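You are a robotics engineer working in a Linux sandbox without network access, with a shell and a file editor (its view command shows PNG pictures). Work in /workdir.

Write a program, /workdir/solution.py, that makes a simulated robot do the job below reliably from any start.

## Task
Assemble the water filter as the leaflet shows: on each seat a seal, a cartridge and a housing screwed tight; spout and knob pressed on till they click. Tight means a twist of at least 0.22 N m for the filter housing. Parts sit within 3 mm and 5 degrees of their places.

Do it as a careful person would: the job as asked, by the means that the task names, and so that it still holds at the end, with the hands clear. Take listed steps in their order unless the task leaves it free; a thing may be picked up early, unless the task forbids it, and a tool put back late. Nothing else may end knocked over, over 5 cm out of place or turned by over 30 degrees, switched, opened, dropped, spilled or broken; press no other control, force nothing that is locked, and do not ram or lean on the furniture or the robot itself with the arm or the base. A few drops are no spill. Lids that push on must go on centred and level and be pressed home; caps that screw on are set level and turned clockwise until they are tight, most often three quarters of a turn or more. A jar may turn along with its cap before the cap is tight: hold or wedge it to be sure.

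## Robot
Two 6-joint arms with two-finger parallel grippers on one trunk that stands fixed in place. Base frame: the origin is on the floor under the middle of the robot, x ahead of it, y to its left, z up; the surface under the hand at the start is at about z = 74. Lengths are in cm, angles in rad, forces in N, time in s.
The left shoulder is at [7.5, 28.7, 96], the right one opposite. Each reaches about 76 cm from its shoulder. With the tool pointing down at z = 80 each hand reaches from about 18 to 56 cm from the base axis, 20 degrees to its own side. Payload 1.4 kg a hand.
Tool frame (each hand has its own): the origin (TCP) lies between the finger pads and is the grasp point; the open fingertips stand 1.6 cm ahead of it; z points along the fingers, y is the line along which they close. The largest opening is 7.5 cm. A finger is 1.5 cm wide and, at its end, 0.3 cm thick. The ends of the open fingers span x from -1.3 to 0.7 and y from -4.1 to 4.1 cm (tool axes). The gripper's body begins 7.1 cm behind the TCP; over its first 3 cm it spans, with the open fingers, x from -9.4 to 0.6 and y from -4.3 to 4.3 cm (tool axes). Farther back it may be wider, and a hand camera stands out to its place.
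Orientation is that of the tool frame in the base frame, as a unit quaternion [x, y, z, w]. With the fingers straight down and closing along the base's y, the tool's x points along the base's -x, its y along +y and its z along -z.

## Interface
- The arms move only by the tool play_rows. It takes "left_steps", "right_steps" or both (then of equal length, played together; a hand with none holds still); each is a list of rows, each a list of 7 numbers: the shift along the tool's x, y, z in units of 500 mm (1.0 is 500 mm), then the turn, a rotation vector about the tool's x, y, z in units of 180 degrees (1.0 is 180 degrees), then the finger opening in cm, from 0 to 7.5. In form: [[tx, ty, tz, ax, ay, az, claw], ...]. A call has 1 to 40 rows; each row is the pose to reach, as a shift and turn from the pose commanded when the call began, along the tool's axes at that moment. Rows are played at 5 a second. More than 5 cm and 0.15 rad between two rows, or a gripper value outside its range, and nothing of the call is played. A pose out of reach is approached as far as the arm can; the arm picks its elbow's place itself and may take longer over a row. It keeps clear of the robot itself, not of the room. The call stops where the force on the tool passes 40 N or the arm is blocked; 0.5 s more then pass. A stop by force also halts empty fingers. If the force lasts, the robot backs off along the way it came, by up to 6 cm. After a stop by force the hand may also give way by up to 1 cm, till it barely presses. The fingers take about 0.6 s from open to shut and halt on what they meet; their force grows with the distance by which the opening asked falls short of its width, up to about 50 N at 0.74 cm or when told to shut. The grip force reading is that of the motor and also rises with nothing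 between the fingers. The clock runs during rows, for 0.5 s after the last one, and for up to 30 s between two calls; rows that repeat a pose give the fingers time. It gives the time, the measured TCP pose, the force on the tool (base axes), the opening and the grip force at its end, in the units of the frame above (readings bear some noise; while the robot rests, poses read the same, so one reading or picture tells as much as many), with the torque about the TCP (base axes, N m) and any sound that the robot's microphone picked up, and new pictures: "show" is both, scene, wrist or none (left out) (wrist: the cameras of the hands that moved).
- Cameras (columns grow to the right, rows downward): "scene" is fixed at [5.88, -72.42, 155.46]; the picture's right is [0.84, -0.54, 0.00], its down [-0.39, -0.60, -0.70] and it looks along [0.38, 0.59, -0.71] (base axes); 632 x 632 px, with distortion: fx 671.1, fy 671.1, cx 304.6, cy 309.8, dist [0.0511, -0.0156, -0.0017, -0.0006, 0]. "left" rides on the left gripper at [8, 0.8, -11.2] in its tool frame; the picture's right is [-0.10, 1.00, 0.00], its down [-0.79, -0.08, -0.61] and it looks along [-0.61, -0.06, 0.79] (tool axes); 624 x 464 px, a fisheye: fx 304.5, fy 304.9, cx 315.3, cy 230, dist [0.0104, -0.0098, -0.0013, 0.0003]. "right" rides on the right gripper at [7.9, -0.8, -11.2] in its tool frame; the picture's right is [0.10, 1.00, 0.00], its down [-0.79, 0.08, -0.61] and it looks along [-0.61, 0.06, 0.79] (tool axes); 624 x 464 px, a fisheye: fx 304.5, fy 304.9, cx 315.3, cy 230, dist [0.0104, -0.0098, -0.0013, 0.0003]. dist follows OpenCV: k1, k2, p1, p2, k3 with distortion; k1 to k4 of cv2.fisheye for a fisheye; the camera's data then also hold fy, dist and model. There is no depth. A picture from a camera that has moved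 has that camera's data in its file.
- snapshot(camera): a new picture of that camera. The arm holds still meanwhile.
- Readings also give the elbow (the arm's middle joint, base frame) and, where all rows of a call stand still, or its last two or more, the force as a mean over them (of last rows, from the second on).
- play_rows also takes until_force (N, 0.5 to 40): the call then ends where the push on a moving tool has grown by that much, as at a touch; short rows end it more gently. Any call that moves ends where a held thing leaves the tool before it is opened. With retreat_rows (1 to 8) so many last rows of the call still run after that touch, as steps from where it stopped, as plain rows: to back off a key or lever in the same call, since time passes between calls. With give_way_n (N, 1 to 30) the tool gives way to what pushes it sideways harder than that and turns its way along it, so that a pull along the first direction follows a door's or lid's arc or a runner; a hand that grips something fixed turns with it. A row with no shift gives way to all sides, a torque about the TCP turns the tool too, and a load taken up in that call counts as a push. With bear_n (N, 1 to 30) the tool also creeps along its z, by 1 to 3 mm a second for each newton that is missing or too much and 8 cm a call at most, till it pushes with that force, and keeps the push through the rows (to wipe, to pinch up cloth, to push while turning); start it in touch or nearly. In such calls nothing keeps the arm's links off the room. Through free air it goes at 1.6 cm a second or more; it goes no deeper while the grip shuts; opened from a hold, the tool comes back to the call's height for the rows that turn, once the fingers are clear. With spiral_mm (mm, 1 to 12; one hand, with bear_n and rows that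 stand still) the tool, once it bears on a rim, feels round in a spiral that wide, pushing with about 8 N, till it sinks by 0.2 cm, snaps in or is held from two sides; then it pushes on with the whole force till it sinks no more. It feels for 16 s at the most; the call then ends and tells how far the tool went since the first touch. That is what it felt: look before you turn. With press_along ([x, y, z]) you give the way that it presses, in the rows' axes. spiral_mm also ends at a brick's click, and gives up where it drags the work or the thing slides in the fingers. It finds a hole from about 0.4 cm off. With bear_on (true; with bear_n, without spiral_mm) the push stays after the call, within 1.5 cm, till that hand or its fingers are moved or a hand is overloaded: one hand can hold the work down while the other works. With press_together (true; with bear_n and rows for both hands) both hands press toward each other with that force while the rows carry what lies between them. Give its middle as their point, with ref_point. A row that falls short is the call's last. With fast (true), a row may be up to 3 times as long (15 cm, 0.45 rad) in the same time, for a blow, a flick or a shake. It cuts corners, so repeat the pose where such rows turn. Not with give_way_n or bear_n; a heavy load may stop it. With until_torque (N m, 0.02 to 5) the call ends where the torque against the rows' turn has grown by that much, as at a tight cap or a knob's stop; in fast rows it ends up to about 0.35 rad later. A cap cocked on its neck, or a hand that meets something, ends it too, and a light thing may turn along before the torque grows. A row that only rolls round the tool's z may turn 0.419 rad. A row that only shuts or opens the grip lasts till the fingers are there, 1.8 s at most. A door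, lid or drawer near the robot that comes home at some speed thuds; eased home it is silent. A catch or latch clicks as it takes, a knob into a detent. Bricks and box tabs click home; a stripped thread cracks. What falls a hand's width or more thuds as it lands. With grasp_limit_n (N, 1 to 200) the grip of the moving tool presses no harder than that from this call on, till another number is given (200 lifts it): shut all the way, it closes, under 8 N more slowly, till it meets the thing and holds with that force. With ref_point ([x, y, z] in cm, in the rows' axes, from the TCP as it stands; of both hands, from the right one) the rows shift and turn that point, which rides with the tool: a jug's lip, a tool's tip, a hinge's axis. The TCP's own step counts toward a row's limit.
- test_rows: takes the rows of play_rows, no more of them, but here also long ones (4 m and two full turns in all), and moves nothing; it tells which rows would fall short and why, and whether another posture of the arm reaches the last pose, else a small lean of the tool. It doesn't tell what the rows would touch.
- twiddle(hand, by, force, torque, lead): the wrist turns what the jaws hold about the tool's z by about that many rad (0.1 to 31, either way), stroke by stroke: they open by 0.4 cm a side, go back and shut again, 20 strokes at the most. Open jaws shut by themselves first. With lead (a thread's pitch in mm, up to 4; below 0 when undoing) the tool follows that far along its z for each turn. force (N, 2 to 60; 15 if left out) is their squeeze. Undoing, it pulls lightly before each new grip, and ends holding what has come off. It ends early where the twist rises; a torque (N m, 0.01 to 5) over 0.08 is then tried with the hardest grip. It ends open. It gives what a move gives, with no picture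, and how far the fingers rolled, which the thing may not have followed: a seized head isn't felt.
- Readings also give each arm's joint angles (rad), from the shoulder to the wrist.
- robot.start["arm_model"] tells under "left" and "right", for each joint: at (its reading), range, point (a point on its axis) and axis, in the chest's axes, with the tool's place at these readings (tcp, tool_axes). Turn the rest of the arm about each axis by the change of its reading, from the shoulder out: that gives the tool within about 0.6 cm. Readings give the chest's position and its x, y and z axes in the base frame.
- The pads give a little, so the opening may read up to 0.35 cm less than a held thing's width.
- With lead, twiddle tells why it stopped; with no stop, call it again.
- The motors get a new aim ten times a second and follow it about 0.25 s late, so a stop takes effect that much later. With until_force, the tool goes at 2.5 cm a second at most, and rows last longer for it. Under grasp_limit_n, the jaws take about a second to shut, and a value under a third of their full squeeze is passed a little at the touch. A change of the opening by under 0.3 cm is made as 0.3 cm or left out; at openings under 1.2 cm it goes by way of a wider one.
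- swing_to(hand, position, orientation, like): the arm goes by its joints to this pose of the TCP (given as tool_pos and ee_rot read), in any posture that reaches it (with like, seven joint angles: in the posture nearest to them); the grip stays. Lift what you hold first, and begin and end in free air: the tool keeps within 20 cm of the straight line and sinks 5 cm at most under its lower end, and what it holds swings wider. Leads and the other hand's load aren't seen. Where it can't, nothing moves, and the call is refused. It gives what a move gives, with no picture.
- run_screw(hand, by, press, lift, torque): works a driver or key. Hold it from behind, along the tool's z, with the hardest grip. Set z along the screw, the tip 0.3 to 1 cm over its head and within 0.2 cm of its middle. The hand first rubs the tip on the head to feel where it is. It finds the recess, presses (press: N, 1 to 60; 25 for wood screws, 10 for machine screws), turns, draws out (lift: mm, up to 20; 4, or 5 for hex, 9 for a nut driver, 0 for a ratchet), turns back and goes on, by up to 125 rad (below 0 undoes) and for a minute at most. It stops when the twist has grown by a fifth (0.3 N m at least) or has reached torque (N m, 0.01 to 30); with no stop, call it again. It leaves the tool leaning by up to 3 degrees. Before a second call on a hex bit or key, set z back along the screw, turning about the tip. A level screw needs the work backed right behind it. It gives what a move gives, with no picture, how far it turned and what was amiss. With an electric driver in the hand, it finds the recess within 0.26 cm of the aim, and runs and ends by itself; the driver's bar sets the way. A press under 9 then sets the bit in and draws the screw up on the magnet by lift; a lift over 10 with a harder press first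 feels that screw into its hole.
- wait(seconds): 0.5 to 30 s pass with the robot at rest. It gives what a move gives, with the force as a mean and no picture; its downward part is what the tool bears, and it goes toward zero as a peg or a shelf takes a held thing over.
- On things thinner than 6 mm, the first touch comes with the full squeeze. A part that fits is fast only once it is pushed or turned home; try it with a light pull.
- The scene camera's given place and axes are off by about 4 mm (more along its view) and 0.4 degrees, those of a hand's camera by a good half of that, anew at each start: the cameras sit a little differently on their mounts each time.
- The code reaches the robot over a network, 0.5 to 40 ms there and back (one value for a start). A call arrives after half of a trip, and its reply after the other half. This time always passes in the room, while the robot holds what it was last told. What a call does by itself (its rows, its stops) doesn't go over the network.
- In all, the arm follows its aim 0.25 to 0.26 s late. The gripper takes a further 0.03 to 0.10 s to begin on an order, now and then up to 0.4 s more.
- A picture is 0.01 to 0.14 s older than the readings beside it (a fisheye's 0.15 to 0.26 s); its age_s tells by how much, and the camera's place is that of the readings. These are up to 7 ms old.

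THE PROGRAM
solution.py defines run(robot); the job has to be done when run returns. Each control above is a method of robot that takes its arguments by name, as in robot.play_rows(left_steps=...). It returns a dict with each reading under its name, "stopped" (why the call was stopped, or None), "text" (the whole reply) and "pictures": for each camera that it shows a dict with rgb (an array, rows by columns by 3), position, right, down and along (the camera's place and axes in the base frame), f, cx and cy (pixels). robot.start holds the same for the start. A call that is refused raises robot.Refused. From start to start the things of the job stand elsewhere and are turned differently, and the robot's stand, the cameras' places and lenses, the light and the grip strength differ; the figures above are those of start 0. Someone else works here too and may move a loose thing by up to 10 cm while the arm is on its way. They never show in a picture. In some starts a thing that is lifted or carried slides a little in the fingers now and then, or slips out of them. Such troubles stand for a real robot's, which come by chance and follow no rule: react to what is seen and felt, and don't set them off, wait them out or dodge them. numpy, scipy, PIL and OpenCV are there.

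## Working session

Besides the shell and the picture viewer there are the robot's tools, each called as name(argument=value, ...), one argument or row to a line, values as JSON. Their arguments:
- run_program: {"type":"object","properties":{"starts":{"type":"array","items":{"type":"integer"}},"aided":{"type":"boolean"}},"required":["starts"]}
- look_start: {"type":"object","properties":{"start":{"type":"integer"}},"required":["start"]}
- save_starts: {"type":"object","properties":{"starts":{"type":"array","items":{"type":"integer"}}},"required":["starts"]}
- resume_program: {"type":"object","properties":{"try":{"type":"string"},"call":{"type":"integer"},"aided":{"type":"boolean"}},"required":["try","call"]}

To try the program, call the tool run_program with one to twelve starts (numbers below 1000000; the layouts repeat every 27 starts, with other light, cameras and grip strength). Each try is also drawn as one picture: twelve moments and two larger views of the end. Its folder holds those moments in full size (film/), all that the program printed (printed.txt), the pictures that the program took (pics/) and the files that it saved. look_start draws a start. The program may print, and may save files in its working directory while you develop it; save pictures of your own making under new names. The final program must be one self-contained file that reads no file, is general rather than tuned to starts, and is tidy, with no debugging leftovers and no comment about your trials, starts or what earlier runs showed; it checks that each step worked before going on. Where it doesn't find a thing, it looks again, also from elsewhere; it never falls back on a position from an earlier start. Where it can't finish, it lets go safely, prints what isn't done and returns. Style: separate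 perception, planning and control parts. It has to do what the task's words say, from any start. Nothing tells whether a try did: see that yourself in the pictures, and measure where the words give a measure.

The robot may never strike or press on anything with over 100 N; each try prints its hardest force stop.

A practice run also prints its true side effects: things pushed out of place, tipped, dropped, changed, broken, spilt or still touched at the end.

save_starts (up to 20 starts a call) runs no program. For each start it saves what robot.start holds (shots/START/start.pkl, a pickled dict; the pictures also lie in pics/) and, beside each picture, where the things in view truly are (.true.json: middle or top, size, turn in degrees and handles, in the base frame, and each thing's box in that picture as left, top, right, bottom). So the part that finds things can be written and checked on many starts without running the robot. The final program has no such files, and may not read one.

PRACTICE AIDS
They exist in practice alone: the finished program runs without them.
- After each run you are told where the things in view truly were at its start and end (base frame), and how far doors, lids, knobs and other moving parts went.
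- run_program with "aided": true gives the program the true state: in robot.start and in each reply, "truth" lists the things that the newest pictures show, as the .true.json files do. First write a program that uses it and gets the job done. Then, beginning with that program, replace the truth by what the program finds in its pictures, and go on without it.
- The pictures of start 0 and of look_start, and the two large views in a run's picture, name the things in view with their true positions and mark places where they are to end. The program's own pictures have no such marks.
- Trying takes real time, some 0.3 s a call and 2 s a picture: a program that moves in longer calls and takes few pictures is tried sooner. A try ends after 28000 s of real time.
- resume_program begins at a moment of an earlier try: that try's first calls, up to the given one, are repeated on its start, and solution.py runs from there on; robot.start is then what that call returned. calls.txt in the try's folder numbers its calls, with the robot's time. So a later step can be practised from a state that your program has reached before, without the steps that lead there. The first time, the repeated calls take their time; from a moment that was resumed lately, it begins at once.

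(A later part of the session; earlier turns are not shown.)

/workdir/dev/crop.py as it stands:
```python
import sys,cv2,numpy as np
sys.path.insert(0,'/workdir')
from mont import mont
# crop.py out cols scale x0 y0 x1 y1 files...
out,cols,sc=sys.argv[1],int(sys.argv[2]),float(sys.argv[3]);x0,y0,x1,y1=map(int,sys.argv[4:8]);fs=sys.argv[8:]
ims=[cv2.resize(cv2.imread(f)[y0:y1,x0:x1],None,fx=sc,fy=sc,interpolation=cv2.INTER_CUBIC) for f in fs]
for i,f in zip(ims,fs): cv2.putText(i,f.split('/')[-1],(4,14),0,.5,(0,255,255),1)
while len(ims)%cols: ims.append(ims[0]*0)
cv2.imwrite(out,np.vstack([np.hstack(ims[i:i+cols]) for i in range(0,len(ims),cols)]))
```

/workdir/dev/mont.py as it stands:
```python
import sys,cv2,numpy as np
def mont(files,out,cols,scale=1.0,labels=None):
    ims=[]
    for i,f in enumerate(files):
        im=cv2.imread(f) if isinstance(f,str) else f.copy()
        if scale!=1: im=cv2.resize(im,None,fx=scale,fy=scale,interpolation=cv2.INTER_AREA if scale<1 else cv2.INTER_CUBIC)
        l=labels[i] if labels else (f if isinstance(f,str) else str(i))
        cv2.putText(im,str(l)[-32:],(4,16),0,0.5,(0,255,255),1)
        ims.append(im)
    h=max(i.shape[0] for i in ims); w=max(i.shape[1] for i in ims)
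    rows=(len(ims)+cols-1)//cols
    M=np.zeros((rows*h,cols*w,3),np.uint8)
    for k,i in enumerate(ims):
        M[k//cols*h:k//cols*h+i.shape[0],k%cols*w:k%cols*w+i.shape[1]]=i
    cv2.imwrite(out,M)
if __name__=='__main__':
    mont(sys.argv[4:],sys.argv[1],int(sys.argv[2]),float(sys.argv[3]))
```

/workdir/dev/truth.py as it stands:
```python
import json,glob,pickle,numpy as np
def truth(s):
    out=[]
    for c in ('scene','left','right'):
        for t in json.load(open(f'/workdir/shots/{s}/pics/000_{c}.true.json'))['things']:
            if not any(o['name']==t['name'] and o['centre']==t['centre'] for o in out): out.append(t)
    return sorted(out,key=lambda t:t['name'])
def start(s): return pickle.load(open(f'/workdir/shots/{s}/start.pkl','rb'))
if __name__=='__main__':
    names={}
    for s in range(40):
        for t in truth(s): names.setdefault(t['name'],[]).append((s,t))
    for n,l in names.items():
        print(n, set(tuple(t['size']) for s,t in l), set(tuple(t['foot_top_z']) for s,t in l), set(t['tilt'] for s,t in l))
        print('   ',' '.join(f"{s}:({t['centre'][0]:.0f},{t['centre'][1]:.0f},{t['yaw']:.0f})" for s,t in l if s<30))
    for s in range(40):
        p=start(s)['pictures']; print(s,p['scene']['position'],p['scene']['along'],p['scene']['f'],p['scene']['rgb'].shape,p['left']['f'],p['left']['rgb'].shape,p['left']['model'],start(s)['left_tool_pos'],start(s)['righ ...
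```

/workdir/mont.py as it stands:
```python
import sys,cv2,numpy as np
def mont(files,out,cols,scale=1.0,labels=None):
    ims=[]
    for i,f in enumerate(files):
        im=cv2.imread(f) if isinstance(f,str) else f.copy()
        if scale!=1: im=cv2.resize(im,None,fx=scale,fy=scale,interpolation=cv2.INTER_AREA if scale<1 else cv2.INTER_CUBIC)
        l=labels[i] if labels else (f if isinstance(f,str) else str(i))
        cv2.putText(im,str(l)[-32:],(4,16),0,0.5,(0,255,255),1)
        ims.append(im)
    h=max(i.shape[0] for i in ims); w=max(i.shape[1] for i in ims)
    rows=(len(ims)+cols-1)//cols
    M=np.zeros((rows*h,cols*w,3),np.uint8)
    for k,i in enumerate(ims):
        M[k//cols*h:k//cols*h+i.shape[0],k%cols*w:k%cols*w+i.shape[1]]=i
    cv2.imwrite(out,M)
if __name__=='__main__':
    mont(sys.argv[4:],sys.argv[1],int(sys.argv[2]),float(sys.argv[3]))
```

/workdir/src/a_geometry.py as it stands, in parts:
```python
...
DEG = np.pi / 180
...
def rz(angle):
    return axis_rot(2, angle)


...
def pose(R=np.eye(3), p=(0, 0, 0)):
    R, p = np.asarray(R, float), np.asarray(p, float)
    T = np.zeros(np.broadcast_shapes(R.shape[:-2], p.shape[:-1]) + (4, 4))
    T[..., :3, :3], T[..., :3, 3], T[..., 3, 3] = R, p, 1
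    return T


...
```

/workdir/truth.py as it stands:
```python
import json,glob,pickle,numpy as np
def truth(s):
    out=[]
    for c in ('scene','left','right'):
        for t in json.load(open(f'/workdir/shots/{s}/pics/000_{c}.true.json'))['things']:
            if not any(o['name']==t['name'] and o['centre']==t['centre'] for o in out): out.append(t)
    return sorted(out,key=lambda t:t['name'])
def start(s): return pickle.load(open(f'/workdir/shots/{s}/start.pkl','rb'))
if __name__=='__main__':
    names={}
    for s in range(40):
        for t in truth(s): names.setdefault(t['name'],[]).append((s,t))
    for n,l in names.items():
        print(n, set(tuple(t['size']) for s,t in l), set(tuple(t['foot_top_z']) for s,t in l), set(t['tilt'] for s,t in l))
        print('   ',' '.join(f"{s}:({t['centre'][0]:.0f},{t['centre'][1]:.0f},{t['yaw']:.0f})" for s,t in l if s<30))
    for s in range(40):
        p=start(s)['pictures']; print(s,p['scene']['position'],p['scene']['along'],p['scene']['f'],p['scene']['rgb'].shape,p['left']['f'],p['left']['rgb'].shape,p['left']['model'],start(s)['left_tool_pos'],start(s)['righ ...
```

```bash
cd /workdir/runs/014_start21 && sed -n '5,$p' out.txt | grep -v "7[57].8\] yaw" | sed -e '/press/!s/ F \[.*\] o / o /' | cut -c1-150; python3 ../../dev/crop.py ../../v/a.png 4 1.3 165 40 465 320 c050_left.png c055_left.png c056_left.png c067_left.png c068_left.png c070_left.png c071_obs.png c078_left.png
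```

```text
45 nudge l t116.0 14 p [49.79 4.68 79.46] dr [-0. 0.1 0.1] dp [0.01 -0.06 -0.08] o 0.0 14.4  
46  l t117.8 6 p [50.27 4.45 88.17] dr [-0.1 -0.1 -0.] dp [0.12 -0.03 0.03] o 0.0 14.4  
47  l t120.3 10 p [36.9 -15.81 87.36] dr [0.6 0.2 0.4] dp [0.13 0.08 -0.48] o 1.3 0.0  
48 pre l t123.5 13 p [36.68 -15.78 79.18] dr [0.2 0.1 0.] dp [-0.09 0.12 -0.16] o 1.3 0.1  
ring [0.07 -0.03 0.18] 0.8522727272727273
49 at l t126.3 11 p [36.75 -15.88 76.91] dr [0.1 0.1 -0.] dp [-0.08 0.03 -0.1] o 1.3 0.0  
50 pinch l t127.9 2 p [36.85 -16.01 77.06] dr [-0.1 0. -0.] dp [0.01 -0.09 0.04] o 0.47 15.2  
51 lift l t129.5 5 p [36.69 -15.75 80.48] dr [0.3 0.4 -0.] dp [-0.14 0.17 -0.54] o 0.47 15.0  
T sealing ring [34.0, -16.6, 79.5] yaw -78.0 tilt 7
held sup 0.87 vis 0.69 p [0.57 -2.46 0.8] ax [-0.64 0.11 -0.76] moved [-0.15 0.29 -0.27] 6.2 world [34.28 -16.25 79.52]
52  l t130.9 4 p [36.77 -15.84 85.33] dr [0.3 0.3 -0.1] dp [-0.06 0.08 -0.68] o 0.47 15.2  
53  l t132.9 7 p [47.82 -9.84 86.86] dr [0.1 -0.1 -0.4] dp [-0.16 0.03 0.3] o 0.47 15.0  
54 above l t135.4 10 p [47.94 -9.84 82.96] dr [0.1 0.2 0.2] dp [-0.04 0.03 -0.] o 0.47 14.8  
base sup 0.86 vis 0.53 [0.03 0.08 -0.01] [-0.16 0.19 0.15]
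held sup 0.89 vis 0.70 p [0.63 -2.38 0.71] ax [-0.65 0.11 -0.75] moved [0.06 0.08 -0.09] 0.3 world [46.52 -11.23 81.34]
in base [6.34 -0.42 6.83] [8.1 -7.3]
55 down l t138.2 11 p [48.09 -9.95 80.94] dr [-0. -0. -0.2] dp [0.03 -0.06 0.17] o 0.47 15.2  
base sup 0.77 vis 0.53 [0.07 0. 0.] [-0.22 0.19 0.03]
held sup 0.80 vis 0.69 p [0.67 -2.3 0.55] ax [-0.64 0.11 -0.76] moved [0.04 0.08 -0.17] 0.3 world [46.6 -11.21 79.43]
in base [6.24 -0.36 4.91] [8. -8.1]
T sealing ring [46.8, -11.8, 79.3] yaw -43.0 tilt 10
56 pull l t141.2 12 p [48.27 -9.82 80.89] dr [-0.1 0. -0.4] dp [-0.31 -0.34 0.31] o 0.47 15.5  
base sup 0.75 vis 0.52 [0.18 0.15 -0.04] [-0.16 0.16 0.23]
held sup 0.76 vis 0.70 p [0.63 -2.35 0.62] ax [-0.65 0.12 -0.75] moved [-0. 0.03 -0.09] 0.2 world [46.81 -11.15 79.34]
in base [6.32 -0.28 4.86] [7.8 -7.6]
T sealing ring [46.8, -11.8, 79.4] yaw -44.0 tilt 10
57 open l t142.4 2 p [48.58 -9.54 81.03] dr [0.2 -0.4 0.2] dp [-0. -0.07 0.45] o 1.27 0.0  
58 off l t144.3 7 p [48.43 -9.35 90.14] dr [0.5 0.1 0.1] dp [-0.15 0.12 -0.44] o 1.27 0.1  
seat [46.88 -11.1 77.6]
59  r t148.1 16 p [45.54 -19.99 92.68] dr [-0.3 0. -0.2] dp [0.11 0.08 0.07] o 7.5 0.2  
60  l t152.2 18 p [42.35 34.35 94.22] dr [0.2 0.1 -0.3] dp [0.07 -0.02 -0.11] o 6.01 0.0  
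61 pre l t155.6 14 p [40.05 34.11 83.65] dr [0.2 -0.1 -0.1] dp [-0.06 -0.01 -0.04] o 6.01 0.1  
cart [-0.53 -0.19 -0.16] 0.8382352941176471
62 at l t158.6 12 p [41.68 34.23 80.15] dr [0.2 0.2 -0.] dp [-0.07 0.04 -0.02] o 6.01 0.0  
63 grip l t160.5 2 p [41.7 34.21 80.16] dr [-0.1 0.2 -0.1] dp [-0.05 0.03 -0.01] o 3.7 27.1  
64 lift l t162.1 5 p [41.3 34.1 83.71] dr [-0.2 1. -0.2] dp [-0.45 -0.09 -0.46] o 3.7 27.1  
T black carbon cartridge [42.0, 34.5, 81.3] yaw 146.0 tilt 1
held sup 0.94 vis 0.75 p [3.41 0.12 5.18] ax [-0.59 -0.01 -0.81] moved [0.21 0.14 -0.28] 3.4 world [41.14 34.18 77.51]
65  l t163.9 6 p [41.56 34.14 91.74] dr [-0.2 0.8 -0.1] dp [-0.19 -0.04 -0.43] o 3.7 26.9  
66  l t167.3 14 p [46.62 -2.12 91.66] dr [0.2 0.4 0.2] dp [-0.13 0.03 -0.03] o 3.7 27.0  
67 above l t169.8 10 p [46.47 -1.96 87.28] dr [0.5 0.7 0.1] dp [-0.28 0.19 -0.4] o 3.7 27.3  
base sup 0.72 vis 0.74 [0.01 0.03 -0.09] [-0.2 0.16 0.14]
held sup 0.88 vis 0.75 p [3.34 0.09 5.29] ax [-0.56 -0. -0.83] moved [-0.07 -0.02 0.11] 1.9 world [46.75 -2.15 81.04]
in base [-2.79 -0.3 6.64] [-0.6 -0.7]
T black carbon cartridge [46.9, -2.4, 84.8] yaw 101.0 tilt 2
68 above l t172.2 9 p [46.67 -2.04 86.85] dr [0.3 0.6 -0.] dp [-0.17 0.09 -0.29] o 3.7 27.0  
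base sup 0.71 vis 0.76 [0.03 0.04 -0.06] [-0.16 0.13 0.17]
held sup 0.88 vis 0.74 p [3.35 0.1 5.26] ax [-0.55 -0. -0.83] moved [0.01 0. -0.03] 0.8 world [46.79 -2.11 80.62]
in base [-2.83 -0.27 6.19] [-0.3 0.1]
T black carbon cartridge [47.0, -2.4, 84.3] yaw 101.0 tilt 1
69 obs
70 down l t175.6 14 p [46.7 -2.04 85.4] dr [0.3 0.2 0.1] dp [-0.23 0.17 0.44] o 3.7 26.7  
base sup 0.73 vis 0.77 [0. 0.04 -0.07] [-0.11 0.14 0.04]
held sup 0.94 vis 0.74 p [3.31 0.09 5.33] ax [-0.55 -0. -0.84] moved [-0.04 -0.01 0.07] 0.2 world [46.85 -2.1 79.13]
in base [-2.86 -0.19 4.71] [0.1 0.1]
T black carbon cartridge [47.1, -2.4, 82.8] yaw 101.0 tilt 0
71 obs
72 press 5 l t177.5 6 p [46.61 -2.02 85.26] dr [-3.7 -4.4 0.] dp [1.64 -1.39 2.44] F [1.8 -1.4 4.9] [0.05 0.04 -0.02] o 3.7 27.0  
z [-2.88 -0.3 4.56]
73 press 10 l t179.2 6 p [46.53 -1.98 85.11] dr [-7.3 -8.7 -0.1] dp [3.41 -2.86 4.62] F [0.3 -0.3 9.2] [0. 0. 0.03] o 3.7 27.1  
z [-2.94 -0.41 4.41]
74 press 15 l t181.0 6 p [46.38 -1.83 84.93] dr [-10.8 -13. -0.1] dp [5.21 -4.29 6.5] F [0.4 -1. 14.2] [0.12 0.05 0.03] o 3.7 26.8  
z [-3.12 -0.59 4.23]
75 press 20 l t182.7 6 p [46.24 -1.89 84.78] dr [-14.4 -17.4 -0.2] dp [7.1 -6. 8.14] F [-0. -0.3 17.7] [0.03 0.03 -0.05] o 3.7 27.4  
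z [-3.08 -0.75 4.08]
76  l t185.7 12 p [46.58 -2.12 85.36] dr [-0.8 -1.1 0.2] dp [0.34 -0.23 0.58] o 3.7 27.3  
77  l t186.8 2 p [46.33 -1.94 85.02] dr [-0.3 -0.5 0.1] dp [0.09 -0.05 0.24] o 5.5 0.1  
78  l t188.5 6 p [43.08 0.73 91.38] dr [-0.1 -0.2 0.2] dp [0.16 -0.05 -0.17] o 5.5 0.1  
T black carbon cartridge [47.1, -2.4, 82.9] yaw 101.0 tilt 0
79 obs[ WARN:0@0.007] global loadsave.cpp:275 findDecoder imread_('c050_left.png'): can't open/read file: check file path/integrity
Traceback (most recent call last):
  File "/workdir/runs/014_start21/../../dev/crop.py", line 6, in <module>
    ims=[cv2.resize(cv2.imread(f)[y0:y1,x0:x1],None,fx=sc,fy=sc,interpolation=cv2.INTER_CUBIC) for f in fs]
                    ~~~~~~~~~~~~~^^^^^^^^^^^^^
TypeError: 'NoneType' object is not subscriptable
```

```bash
cd /workdir/runs/014_start21 && python3 ../../dev/crop.py ../../v/a.png 4 1.3 165 40 465 320 c051_left.png c055_left.png c056_left.png c067_left.png c070_left.png c069_obs.png c071_obs.png c078_left.png
```

```text
(no output)
```

View /workdir/v/a.png

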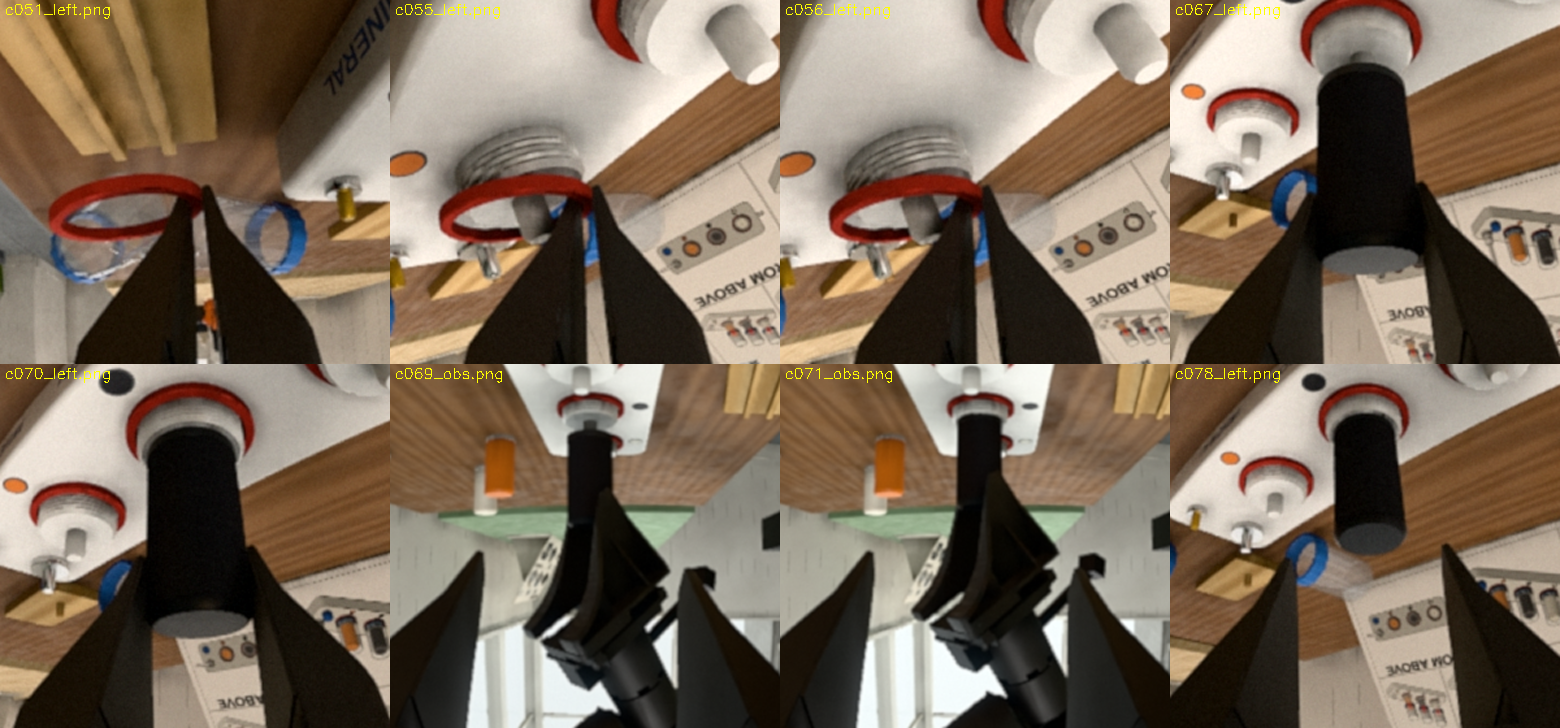

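```bash
cd /workdir
python3 - <<'E'
exec(open('/workdir/dev/an2.py').read())
for s in range(27):
    T=truth(s);b=[t for t in T if 'base' in t['name']];l=[t for t in T if 'leaflet' in t['name']]
    if l and b:
        B=pose(rz(b[0]['yaw']*DEG),b[0]['centre']);print(s,b[0]['centre'][:2],b[0]['yaw'],l[0]['centre'],l[0]['yaw'],l[0]['size'],l[0].get('tilt'))
print(sorted({t['name'] for s in range(27) for t in truth(s)}))
E
python3 mont.py v/a.png 3 0.8 shots/0/pics/000_scene.png shots/13/pics/000_scene.png runs/014_start21/c079_obs.png
```

```text
['black carbon cartridge', 'filter housing', 'orange mineral cartridge', 'seal rest', 'sealing ring', 'spout holder', 'swivel spout', 'tap knob', 'water filter base', 'white sediment cartridge']
```

View /workdir/v/a.png

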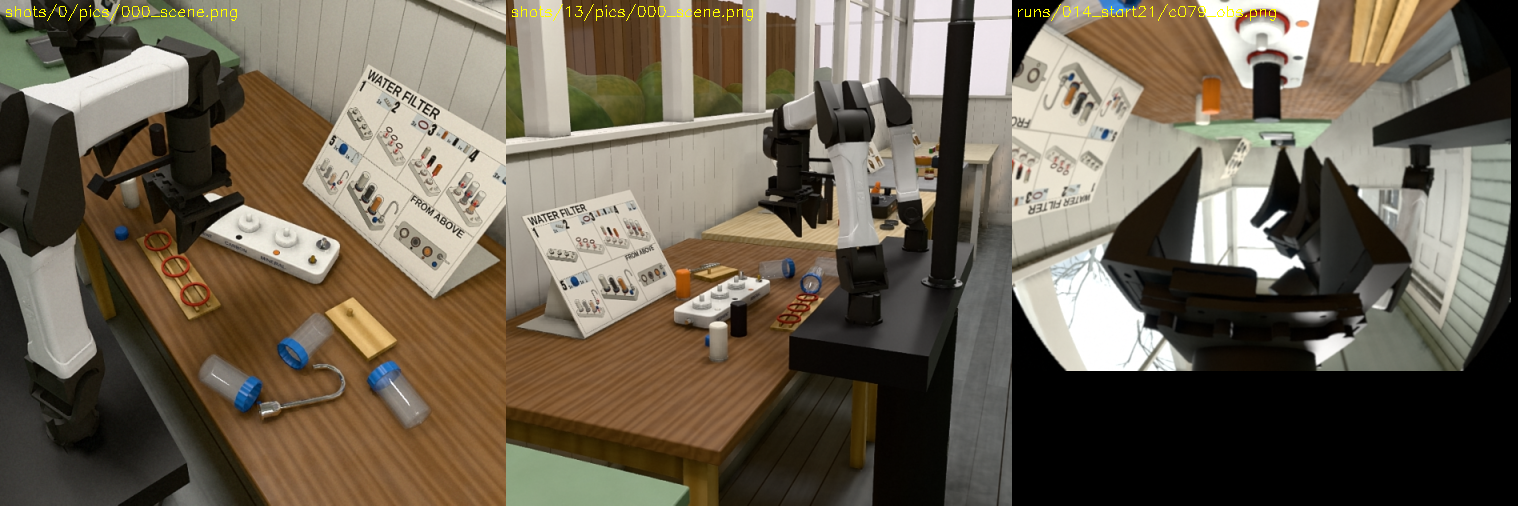

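```bash
cd /workdir && ls && wc -l src/* dev/*.py
```

```text
dev
kin0.py
mont.py
pics
runs
shots
solution.py
src
start0
truth.py
v
xb.sh
  124 src/a_geometry.py
  142 src/b_arm.py
  161 src/c_parts.py
  183 src/d_vision.py
   13 dev/an.py
   36 dev/an2.py
   45 dev/ba0.py
   32 dev/ba1.py
   18 dev/cal1.py
   37 dev/cal2.py
   30 dev/cal3.py
    9 dev/crop.py
   51 dev/ctl0.py
   94 dev/edge0.py
   31 dev/fake.py
   16 dev/fr1.py
   15 dev/gv.py
    5 dev/io0.py
   46 dev/kin.py
   17 dev/mont.py
   20 dev/st1.py
   17 dev/truth.py
   27 dev/vis0.py
   28 dev/x1.py
   23 dev/x2.py
   35 dev/x3.py
   21 dev/x4.py
   20 dev/x5.py
   23 dev/x6.py
   15 dev/x7.py
   23 dev/x8.py
   44 dev/x9.py
  113 dev/xlib.py
  120 dev/xvis.py
   10 dev/zoom.py
 1644 total
```

```bash
cd /workdir && cat src/a_geometry.py src/b_arm.py
```

```text
"""Assembles the water filter: three seals, three cartridges, three housings, knob and spout.

The program has five parts: geometry, models (parts and arms), perception, planning and control,
followed by the task that ties them together. Lengths are in cm, angles in rad, forces in N.
"""
import itertools
from dataclasses import dataclass, field

import cv2
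import numpy as np
from scipy.ndimage import gaussian_filter1d
from scipy.spatial.transform import Rotation

cv2.setNumThreads(1)

# ======================================================================================
# Geometry
# ======================================================================================

X, Y, Z = np.eye(3)
DOWN = np.diag([-1.0, 1.0, -1.0])
DEG = np.pi / 180


def norm(v):
    return np.linalg.norm(v, axis=-1)


def unit(v):
    v = np.asarray(v, float)
    return v / (norm(v)[..., None] + 1e-12)


def dot(a, b):
    return (a * b).sum(-1)


def wrap(angle):
    return (angle + np.pi) % (2 * np.pi) - np.pi


def rot(vector):
    return Rotation.from_rotvec(vector).as_matrix()


def rotvec(matrix):
    return Rotation.from_matrix(matrix).as_rotvec()


def axis_rot(axis, angle):
    """Rotation matrices about coordinate axis 0, 1 or 2, for an array of angles."""
    c, s = np.cos(angle), np.sin(angle)
    i, j = (axis + 1) % 3, (axis + 2) % 3
    R = np.zeros(np.shape(angle) + (3, 3))
    R[..., axis, axis] = 1
    R[..., i, i], R[..., i, j], R[..., j, i], R[..., j, j] = c, -s, s, c
    return R


def rx(angle):
    return axis_rot(0, angle)


def ry(angle):
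    return axis_rot(1, angle)


def rz(angle):
    return axis_rot(2, angle)


def turn_onto(a, b):
    """The shortest rotation that takes direction a to direction b."""
    axis = np.cross(a, b)
    if norm(axis) < 1e-9:
        return np.eye(3) if a @ b > 0 else rot(np.pi * unit(np.cross(a, [0.6, 0.8, 0.1])))
    return rot(unit(axis) * np.arctan2(norm(axis), a @ b))


def pose(R=np.eye(3), p=(0, 0, 0)):
    R, p = np.asarray(R, float), np.asarray(p, float)
    T = np.zeros(np.broadcast_shapes(R.shape[:-2], p.shape[:-1]) + (4, 4))
    T[..., :3, :3], T[..., :3, 3], T[..., 3, 3] = R, p, 1
    return T


def inv(T):
    R = np.swapaxes(T[..., :3, :3], -1, -2)
    return pose(R, -(R @ T[..., :3, 3:])[..., 0])


def apply(T, points):
    """Points (n x 3) moved by a pose, or by each of an array of poses."""
    moved = np.asarray(points, float) @ np.swapaxes(T[..., :3, :3], -1, -2)
    return moved + (T[:3, 3] if T.ndim == 2 else T[..., None, :3, 3])


def shifted(T, shift):
    return pose(T[..., :3, :3], T[..., :3, 3] + shift)


def turned(T, R, centre):
    """The pose T after the rotation R about a fixed point."""
    return pose(R, centre - R @ centre) @ T


def gap(A, B):
    """Distance and angle between two poses."""
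    return norm(A[:3, 3] - B[:3, 3]), norm(rotvec(A[:3, :3].T @ B[:3, :3]))


def between(A, B, steps):
    """Evenly spaced poses from A (left out) to B."""
    t = np.arange(1, steps + 1)[:, None] / steps
    turn = rot(t * rotvec(B[:3, :3] @ A[:3, :3].T))
    return pose(turn @ A[:3, :3], A[:3, 3] + t * (B[:3, 3] - A[:3, 3]))


def gauss_newton(residual, x, rounds=4):
    for _ in range(rounds):
        r = residual(x)
        J = np.array([(residual(x + 1e-5 * e) - r) / 1e-5 for e in np.eye(len(x))]).T
        x = x - np.linalg.lstsq(J, r, rcond=None)[0]
    return x


# ======================================================================================
# Model of an arm
# ======================================================================================

SIDES = ("left", "right")
JOINT_AXES = (2, 1, 1, 1, 0, 2)
STIFFNESS = np.array([80.0, 80, 80, 10, 10, 10])                 # N m / rad
DEAD_BAND = np.array([0.17, 0.45, 0.45, 0.3, 0.28, 0.28]) * DEG  # joint friction over stiffness
WRIST_TO_TCP = np.array([-4.4, 0, -16.63])


class Chain:
    """Closed-form kinematics. At zero the upper arm is upright, the forearm level, the tool down."""

    def __init__(self, origin, stretch=np.zeros(4)):
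        self.origin = np.asarray(origin, float)
        self.shoulder, self.upper, self.fore, self.wrist = np.array([2, 26.4, 24.5, 7.4]) + stretch

    def frames(self, q):
        """The frames of the six links and of the tool."""
        q = np.asarray(q, float)
        links = (0 * X, self.shoulder * X, self.upper * Z, self.fore * X + 6 * Z, -self.wrist * Z, 0 * X)
        R, p, frames = np.eye(3), self.origin, []
        for j, link in enumerate(links):
            p = p + R @ link
            R = R @ axis_rot(JOINT_AXES[j], q[..., j])
            frames.append(pose(R, p))
        return frames + [pose(R @ DOWN, p + R @ WRIST_TO_TCP)]

    def tool(self, q):
        return self.frames(q)[-1]

    def joints(self, T):
        """Joint angles for tool poses, and the reach (cm) that is left over."""
        R = T[..., :3, :3] @ DOWN
        w = T[..., :3, 3] - R @ WRIST_TO_TCP - self.origin
        pan = np.arctan2(w[..., 1], w[..., 0])
        R = rz(-pan) @ R
        pitch = np.arctan2(R[..., 0, 2], R[..., 2, 2])
        yaw = np.arcsin(np.clip(-R[..., 1, 2], -1, 1))
        roll = np.arctan2(R[..., 1, 0], R[..., 1, 1])
        x = np.hypot(w[..., 0], w[..., 1]) - self.shoulder + self.wrist * np.sin(pitch)
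        z = w[..., 2] + self.wrist * np.cos(pitch)
        a, b, d = self.upper, np.hypot(self.fore, 6), np.hypot(x, z)
        bend = np.arccos(np.clip((d * d - a * a - b * b) / (2 * a * b), -1, 1))
        shoulder = np.arctan2(x, z) - np.arctan2(b * np.sin(bend), a + b * np.cos(bend))
        elbow = bend - np.arctan2(self.fore, 6)
        return np.stack([pan, shoulder, elbow, pitch - shoulder - elbow, yaw, roll], -1), a + b - d

    def jacobian(self, q, point):
        """Speed (m) of a point on the tool and turn of the tool, for each joint."""
        frames = self.frames(q)
        axes = np.array([frames[j][:3, JOINT_AXES[j]] for j in range(6)])
        levers = np.array([point - frames[j][:3, 3] for j in range(6)]) / 100
        return np.c_[np.cross(axes, levers), axes].T


class ArmModel:
    """An arm as its motors read it and as it truly is; the difference is calibrated from pictures."""

    # joint offsets, sag of shoulder and wrist, place of the arm, link lengths, camera mount
    PRIOR = np.r_[np.zeros(6), 0.5 * DEG, 0.5 * DEG, np.zeros(13)]
    SPREAD = np.r_[np.array([2, 1.5, 1.5, 3, 3, 3, 0.4, 0.3]) * DEG, 1.0, 1.0, 0.3,
                   [0.12] * 4, [0.2 * DEG] * 3, [0.05] * 3]

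    def __init__(self, start, side):
        used = [0, 1, 3, 4, 5, 6]
        self.side, self.used = side, used
        self.sign = np.array([-1.0, 1, 1, 1, 1, 1] if side == "left" else [1.0, 1, 1, 1, -1, -1])
        self.zero = np.array([0, 0, 1, 1, 1, 0]) * np.pi / 2
        limits = (np.array(start["arm_model"][side]["range"])[used] - self.zero[:, None]) * self.sign[:, None]
        self.low, self.high = limits.min(1), limits.max(1)
        self.nominal = Chain(np.array(start["arm_model"][side]["point"][0]) * [1, 1, 0] + start["chest position"])
        self.mount = inv(self.read_pose(start)) @ camera_pose(start["pictures"][side])
        self.sightings = []
        self.set_parameters(self.PRIOR)

    def set_parameters(self, x):
        self.parameters = x
        self.true = Chain(self.nominal.origin + x[8:11], x[11:15])

    def error(self, q):
        """How far the true joint angles lie from the motors' readings."""
        x = self.parameters
        e = np.broadcast_to(x[:6], q.shape).copy()
        e[..., 1] += x[6] * np.sin(q[..., 1])
        e[..., 3] -= x[7] * np.sin(q[..., 1] + q[..., 2] + q[..., 3])
        return e

    def read_joints(self, reading):
        return (np.array(reading[self.side + "_joint angles"])[self.used] - self.zero) * self.sign

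    def read_pose(self, reading):
        """The tool's pose as the motors have it."""
        return pose(self.nominal.tool(self.read_joints(reading))[:3, :3], reading[self.side + "_tool_pos"])

    def motor_state(self, reading):
        """Motor angles, refined by the tool's position, which is read more finely than they are."""
        q = self.read_joints(reading)
        T = self.nominal.tool(q)
        J = self.nominal.jacobian(q, T[:3, 3])[:3]
        miss = (np.array(reading[self.side + "_tool_pos"]) - T[:3, 3]) / 100
        return q + J.T @ np.linalg.solve(J @ J.T + 0.02 * np.eye(3), miss)

    def frames(self, q):
        return self.true.frames(q + self.error(q))

    def tool(self, q):
        return self.frames(q)[-1]

    def solve(self, T):
        """Motor angles that truly bring the tool to T, and their margin to the arm's limits (rad)."""
        q, spare = self.true.joints(T)
        q = q - self.error(q)
        margin = np.minimum(q - self.low, self.high - q).min(-1)
        return q, np.minimum(margin, spare / 6)

    def camera(self, q):
        x = self.parameters
        return self.tool(q) @ self.mount @ pose(rot(x[15:18]), x[18:21])

    def calibrate(self):
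        """Fits the arm's errors to all camera poses that were measured against the filter base."""
        q = np.array([s[0] for s in self.sightings])
        seen = np.array([s[1] for s in self.sightings])
        weight = np.array([s[2] for s in self.sightings])

        def residual(x):
            self.set_parameters(x)
            D = inv(self.camera(q)) @ seen
            e = (weight @ np.c_[rotvec(D[:, :3, :3]), D[:, :3, 3]][..., None])[..., 0]
            e = e / (1 + (norm(e)[:, None] / 6) ** 2) ** 0.25
            return np.r_[e.ravel(), (x - self.PRIOR) / self.SPREAD]

        self.set_parameters(gauss_newton(residual, self.parameters, 3))


def camera_pose(picture):
    u, _, v = np.linalg.svd(np.c_[picture["right"], picture["down"], picture["along"]])
    return pose(u @ v, picture["position"])
```

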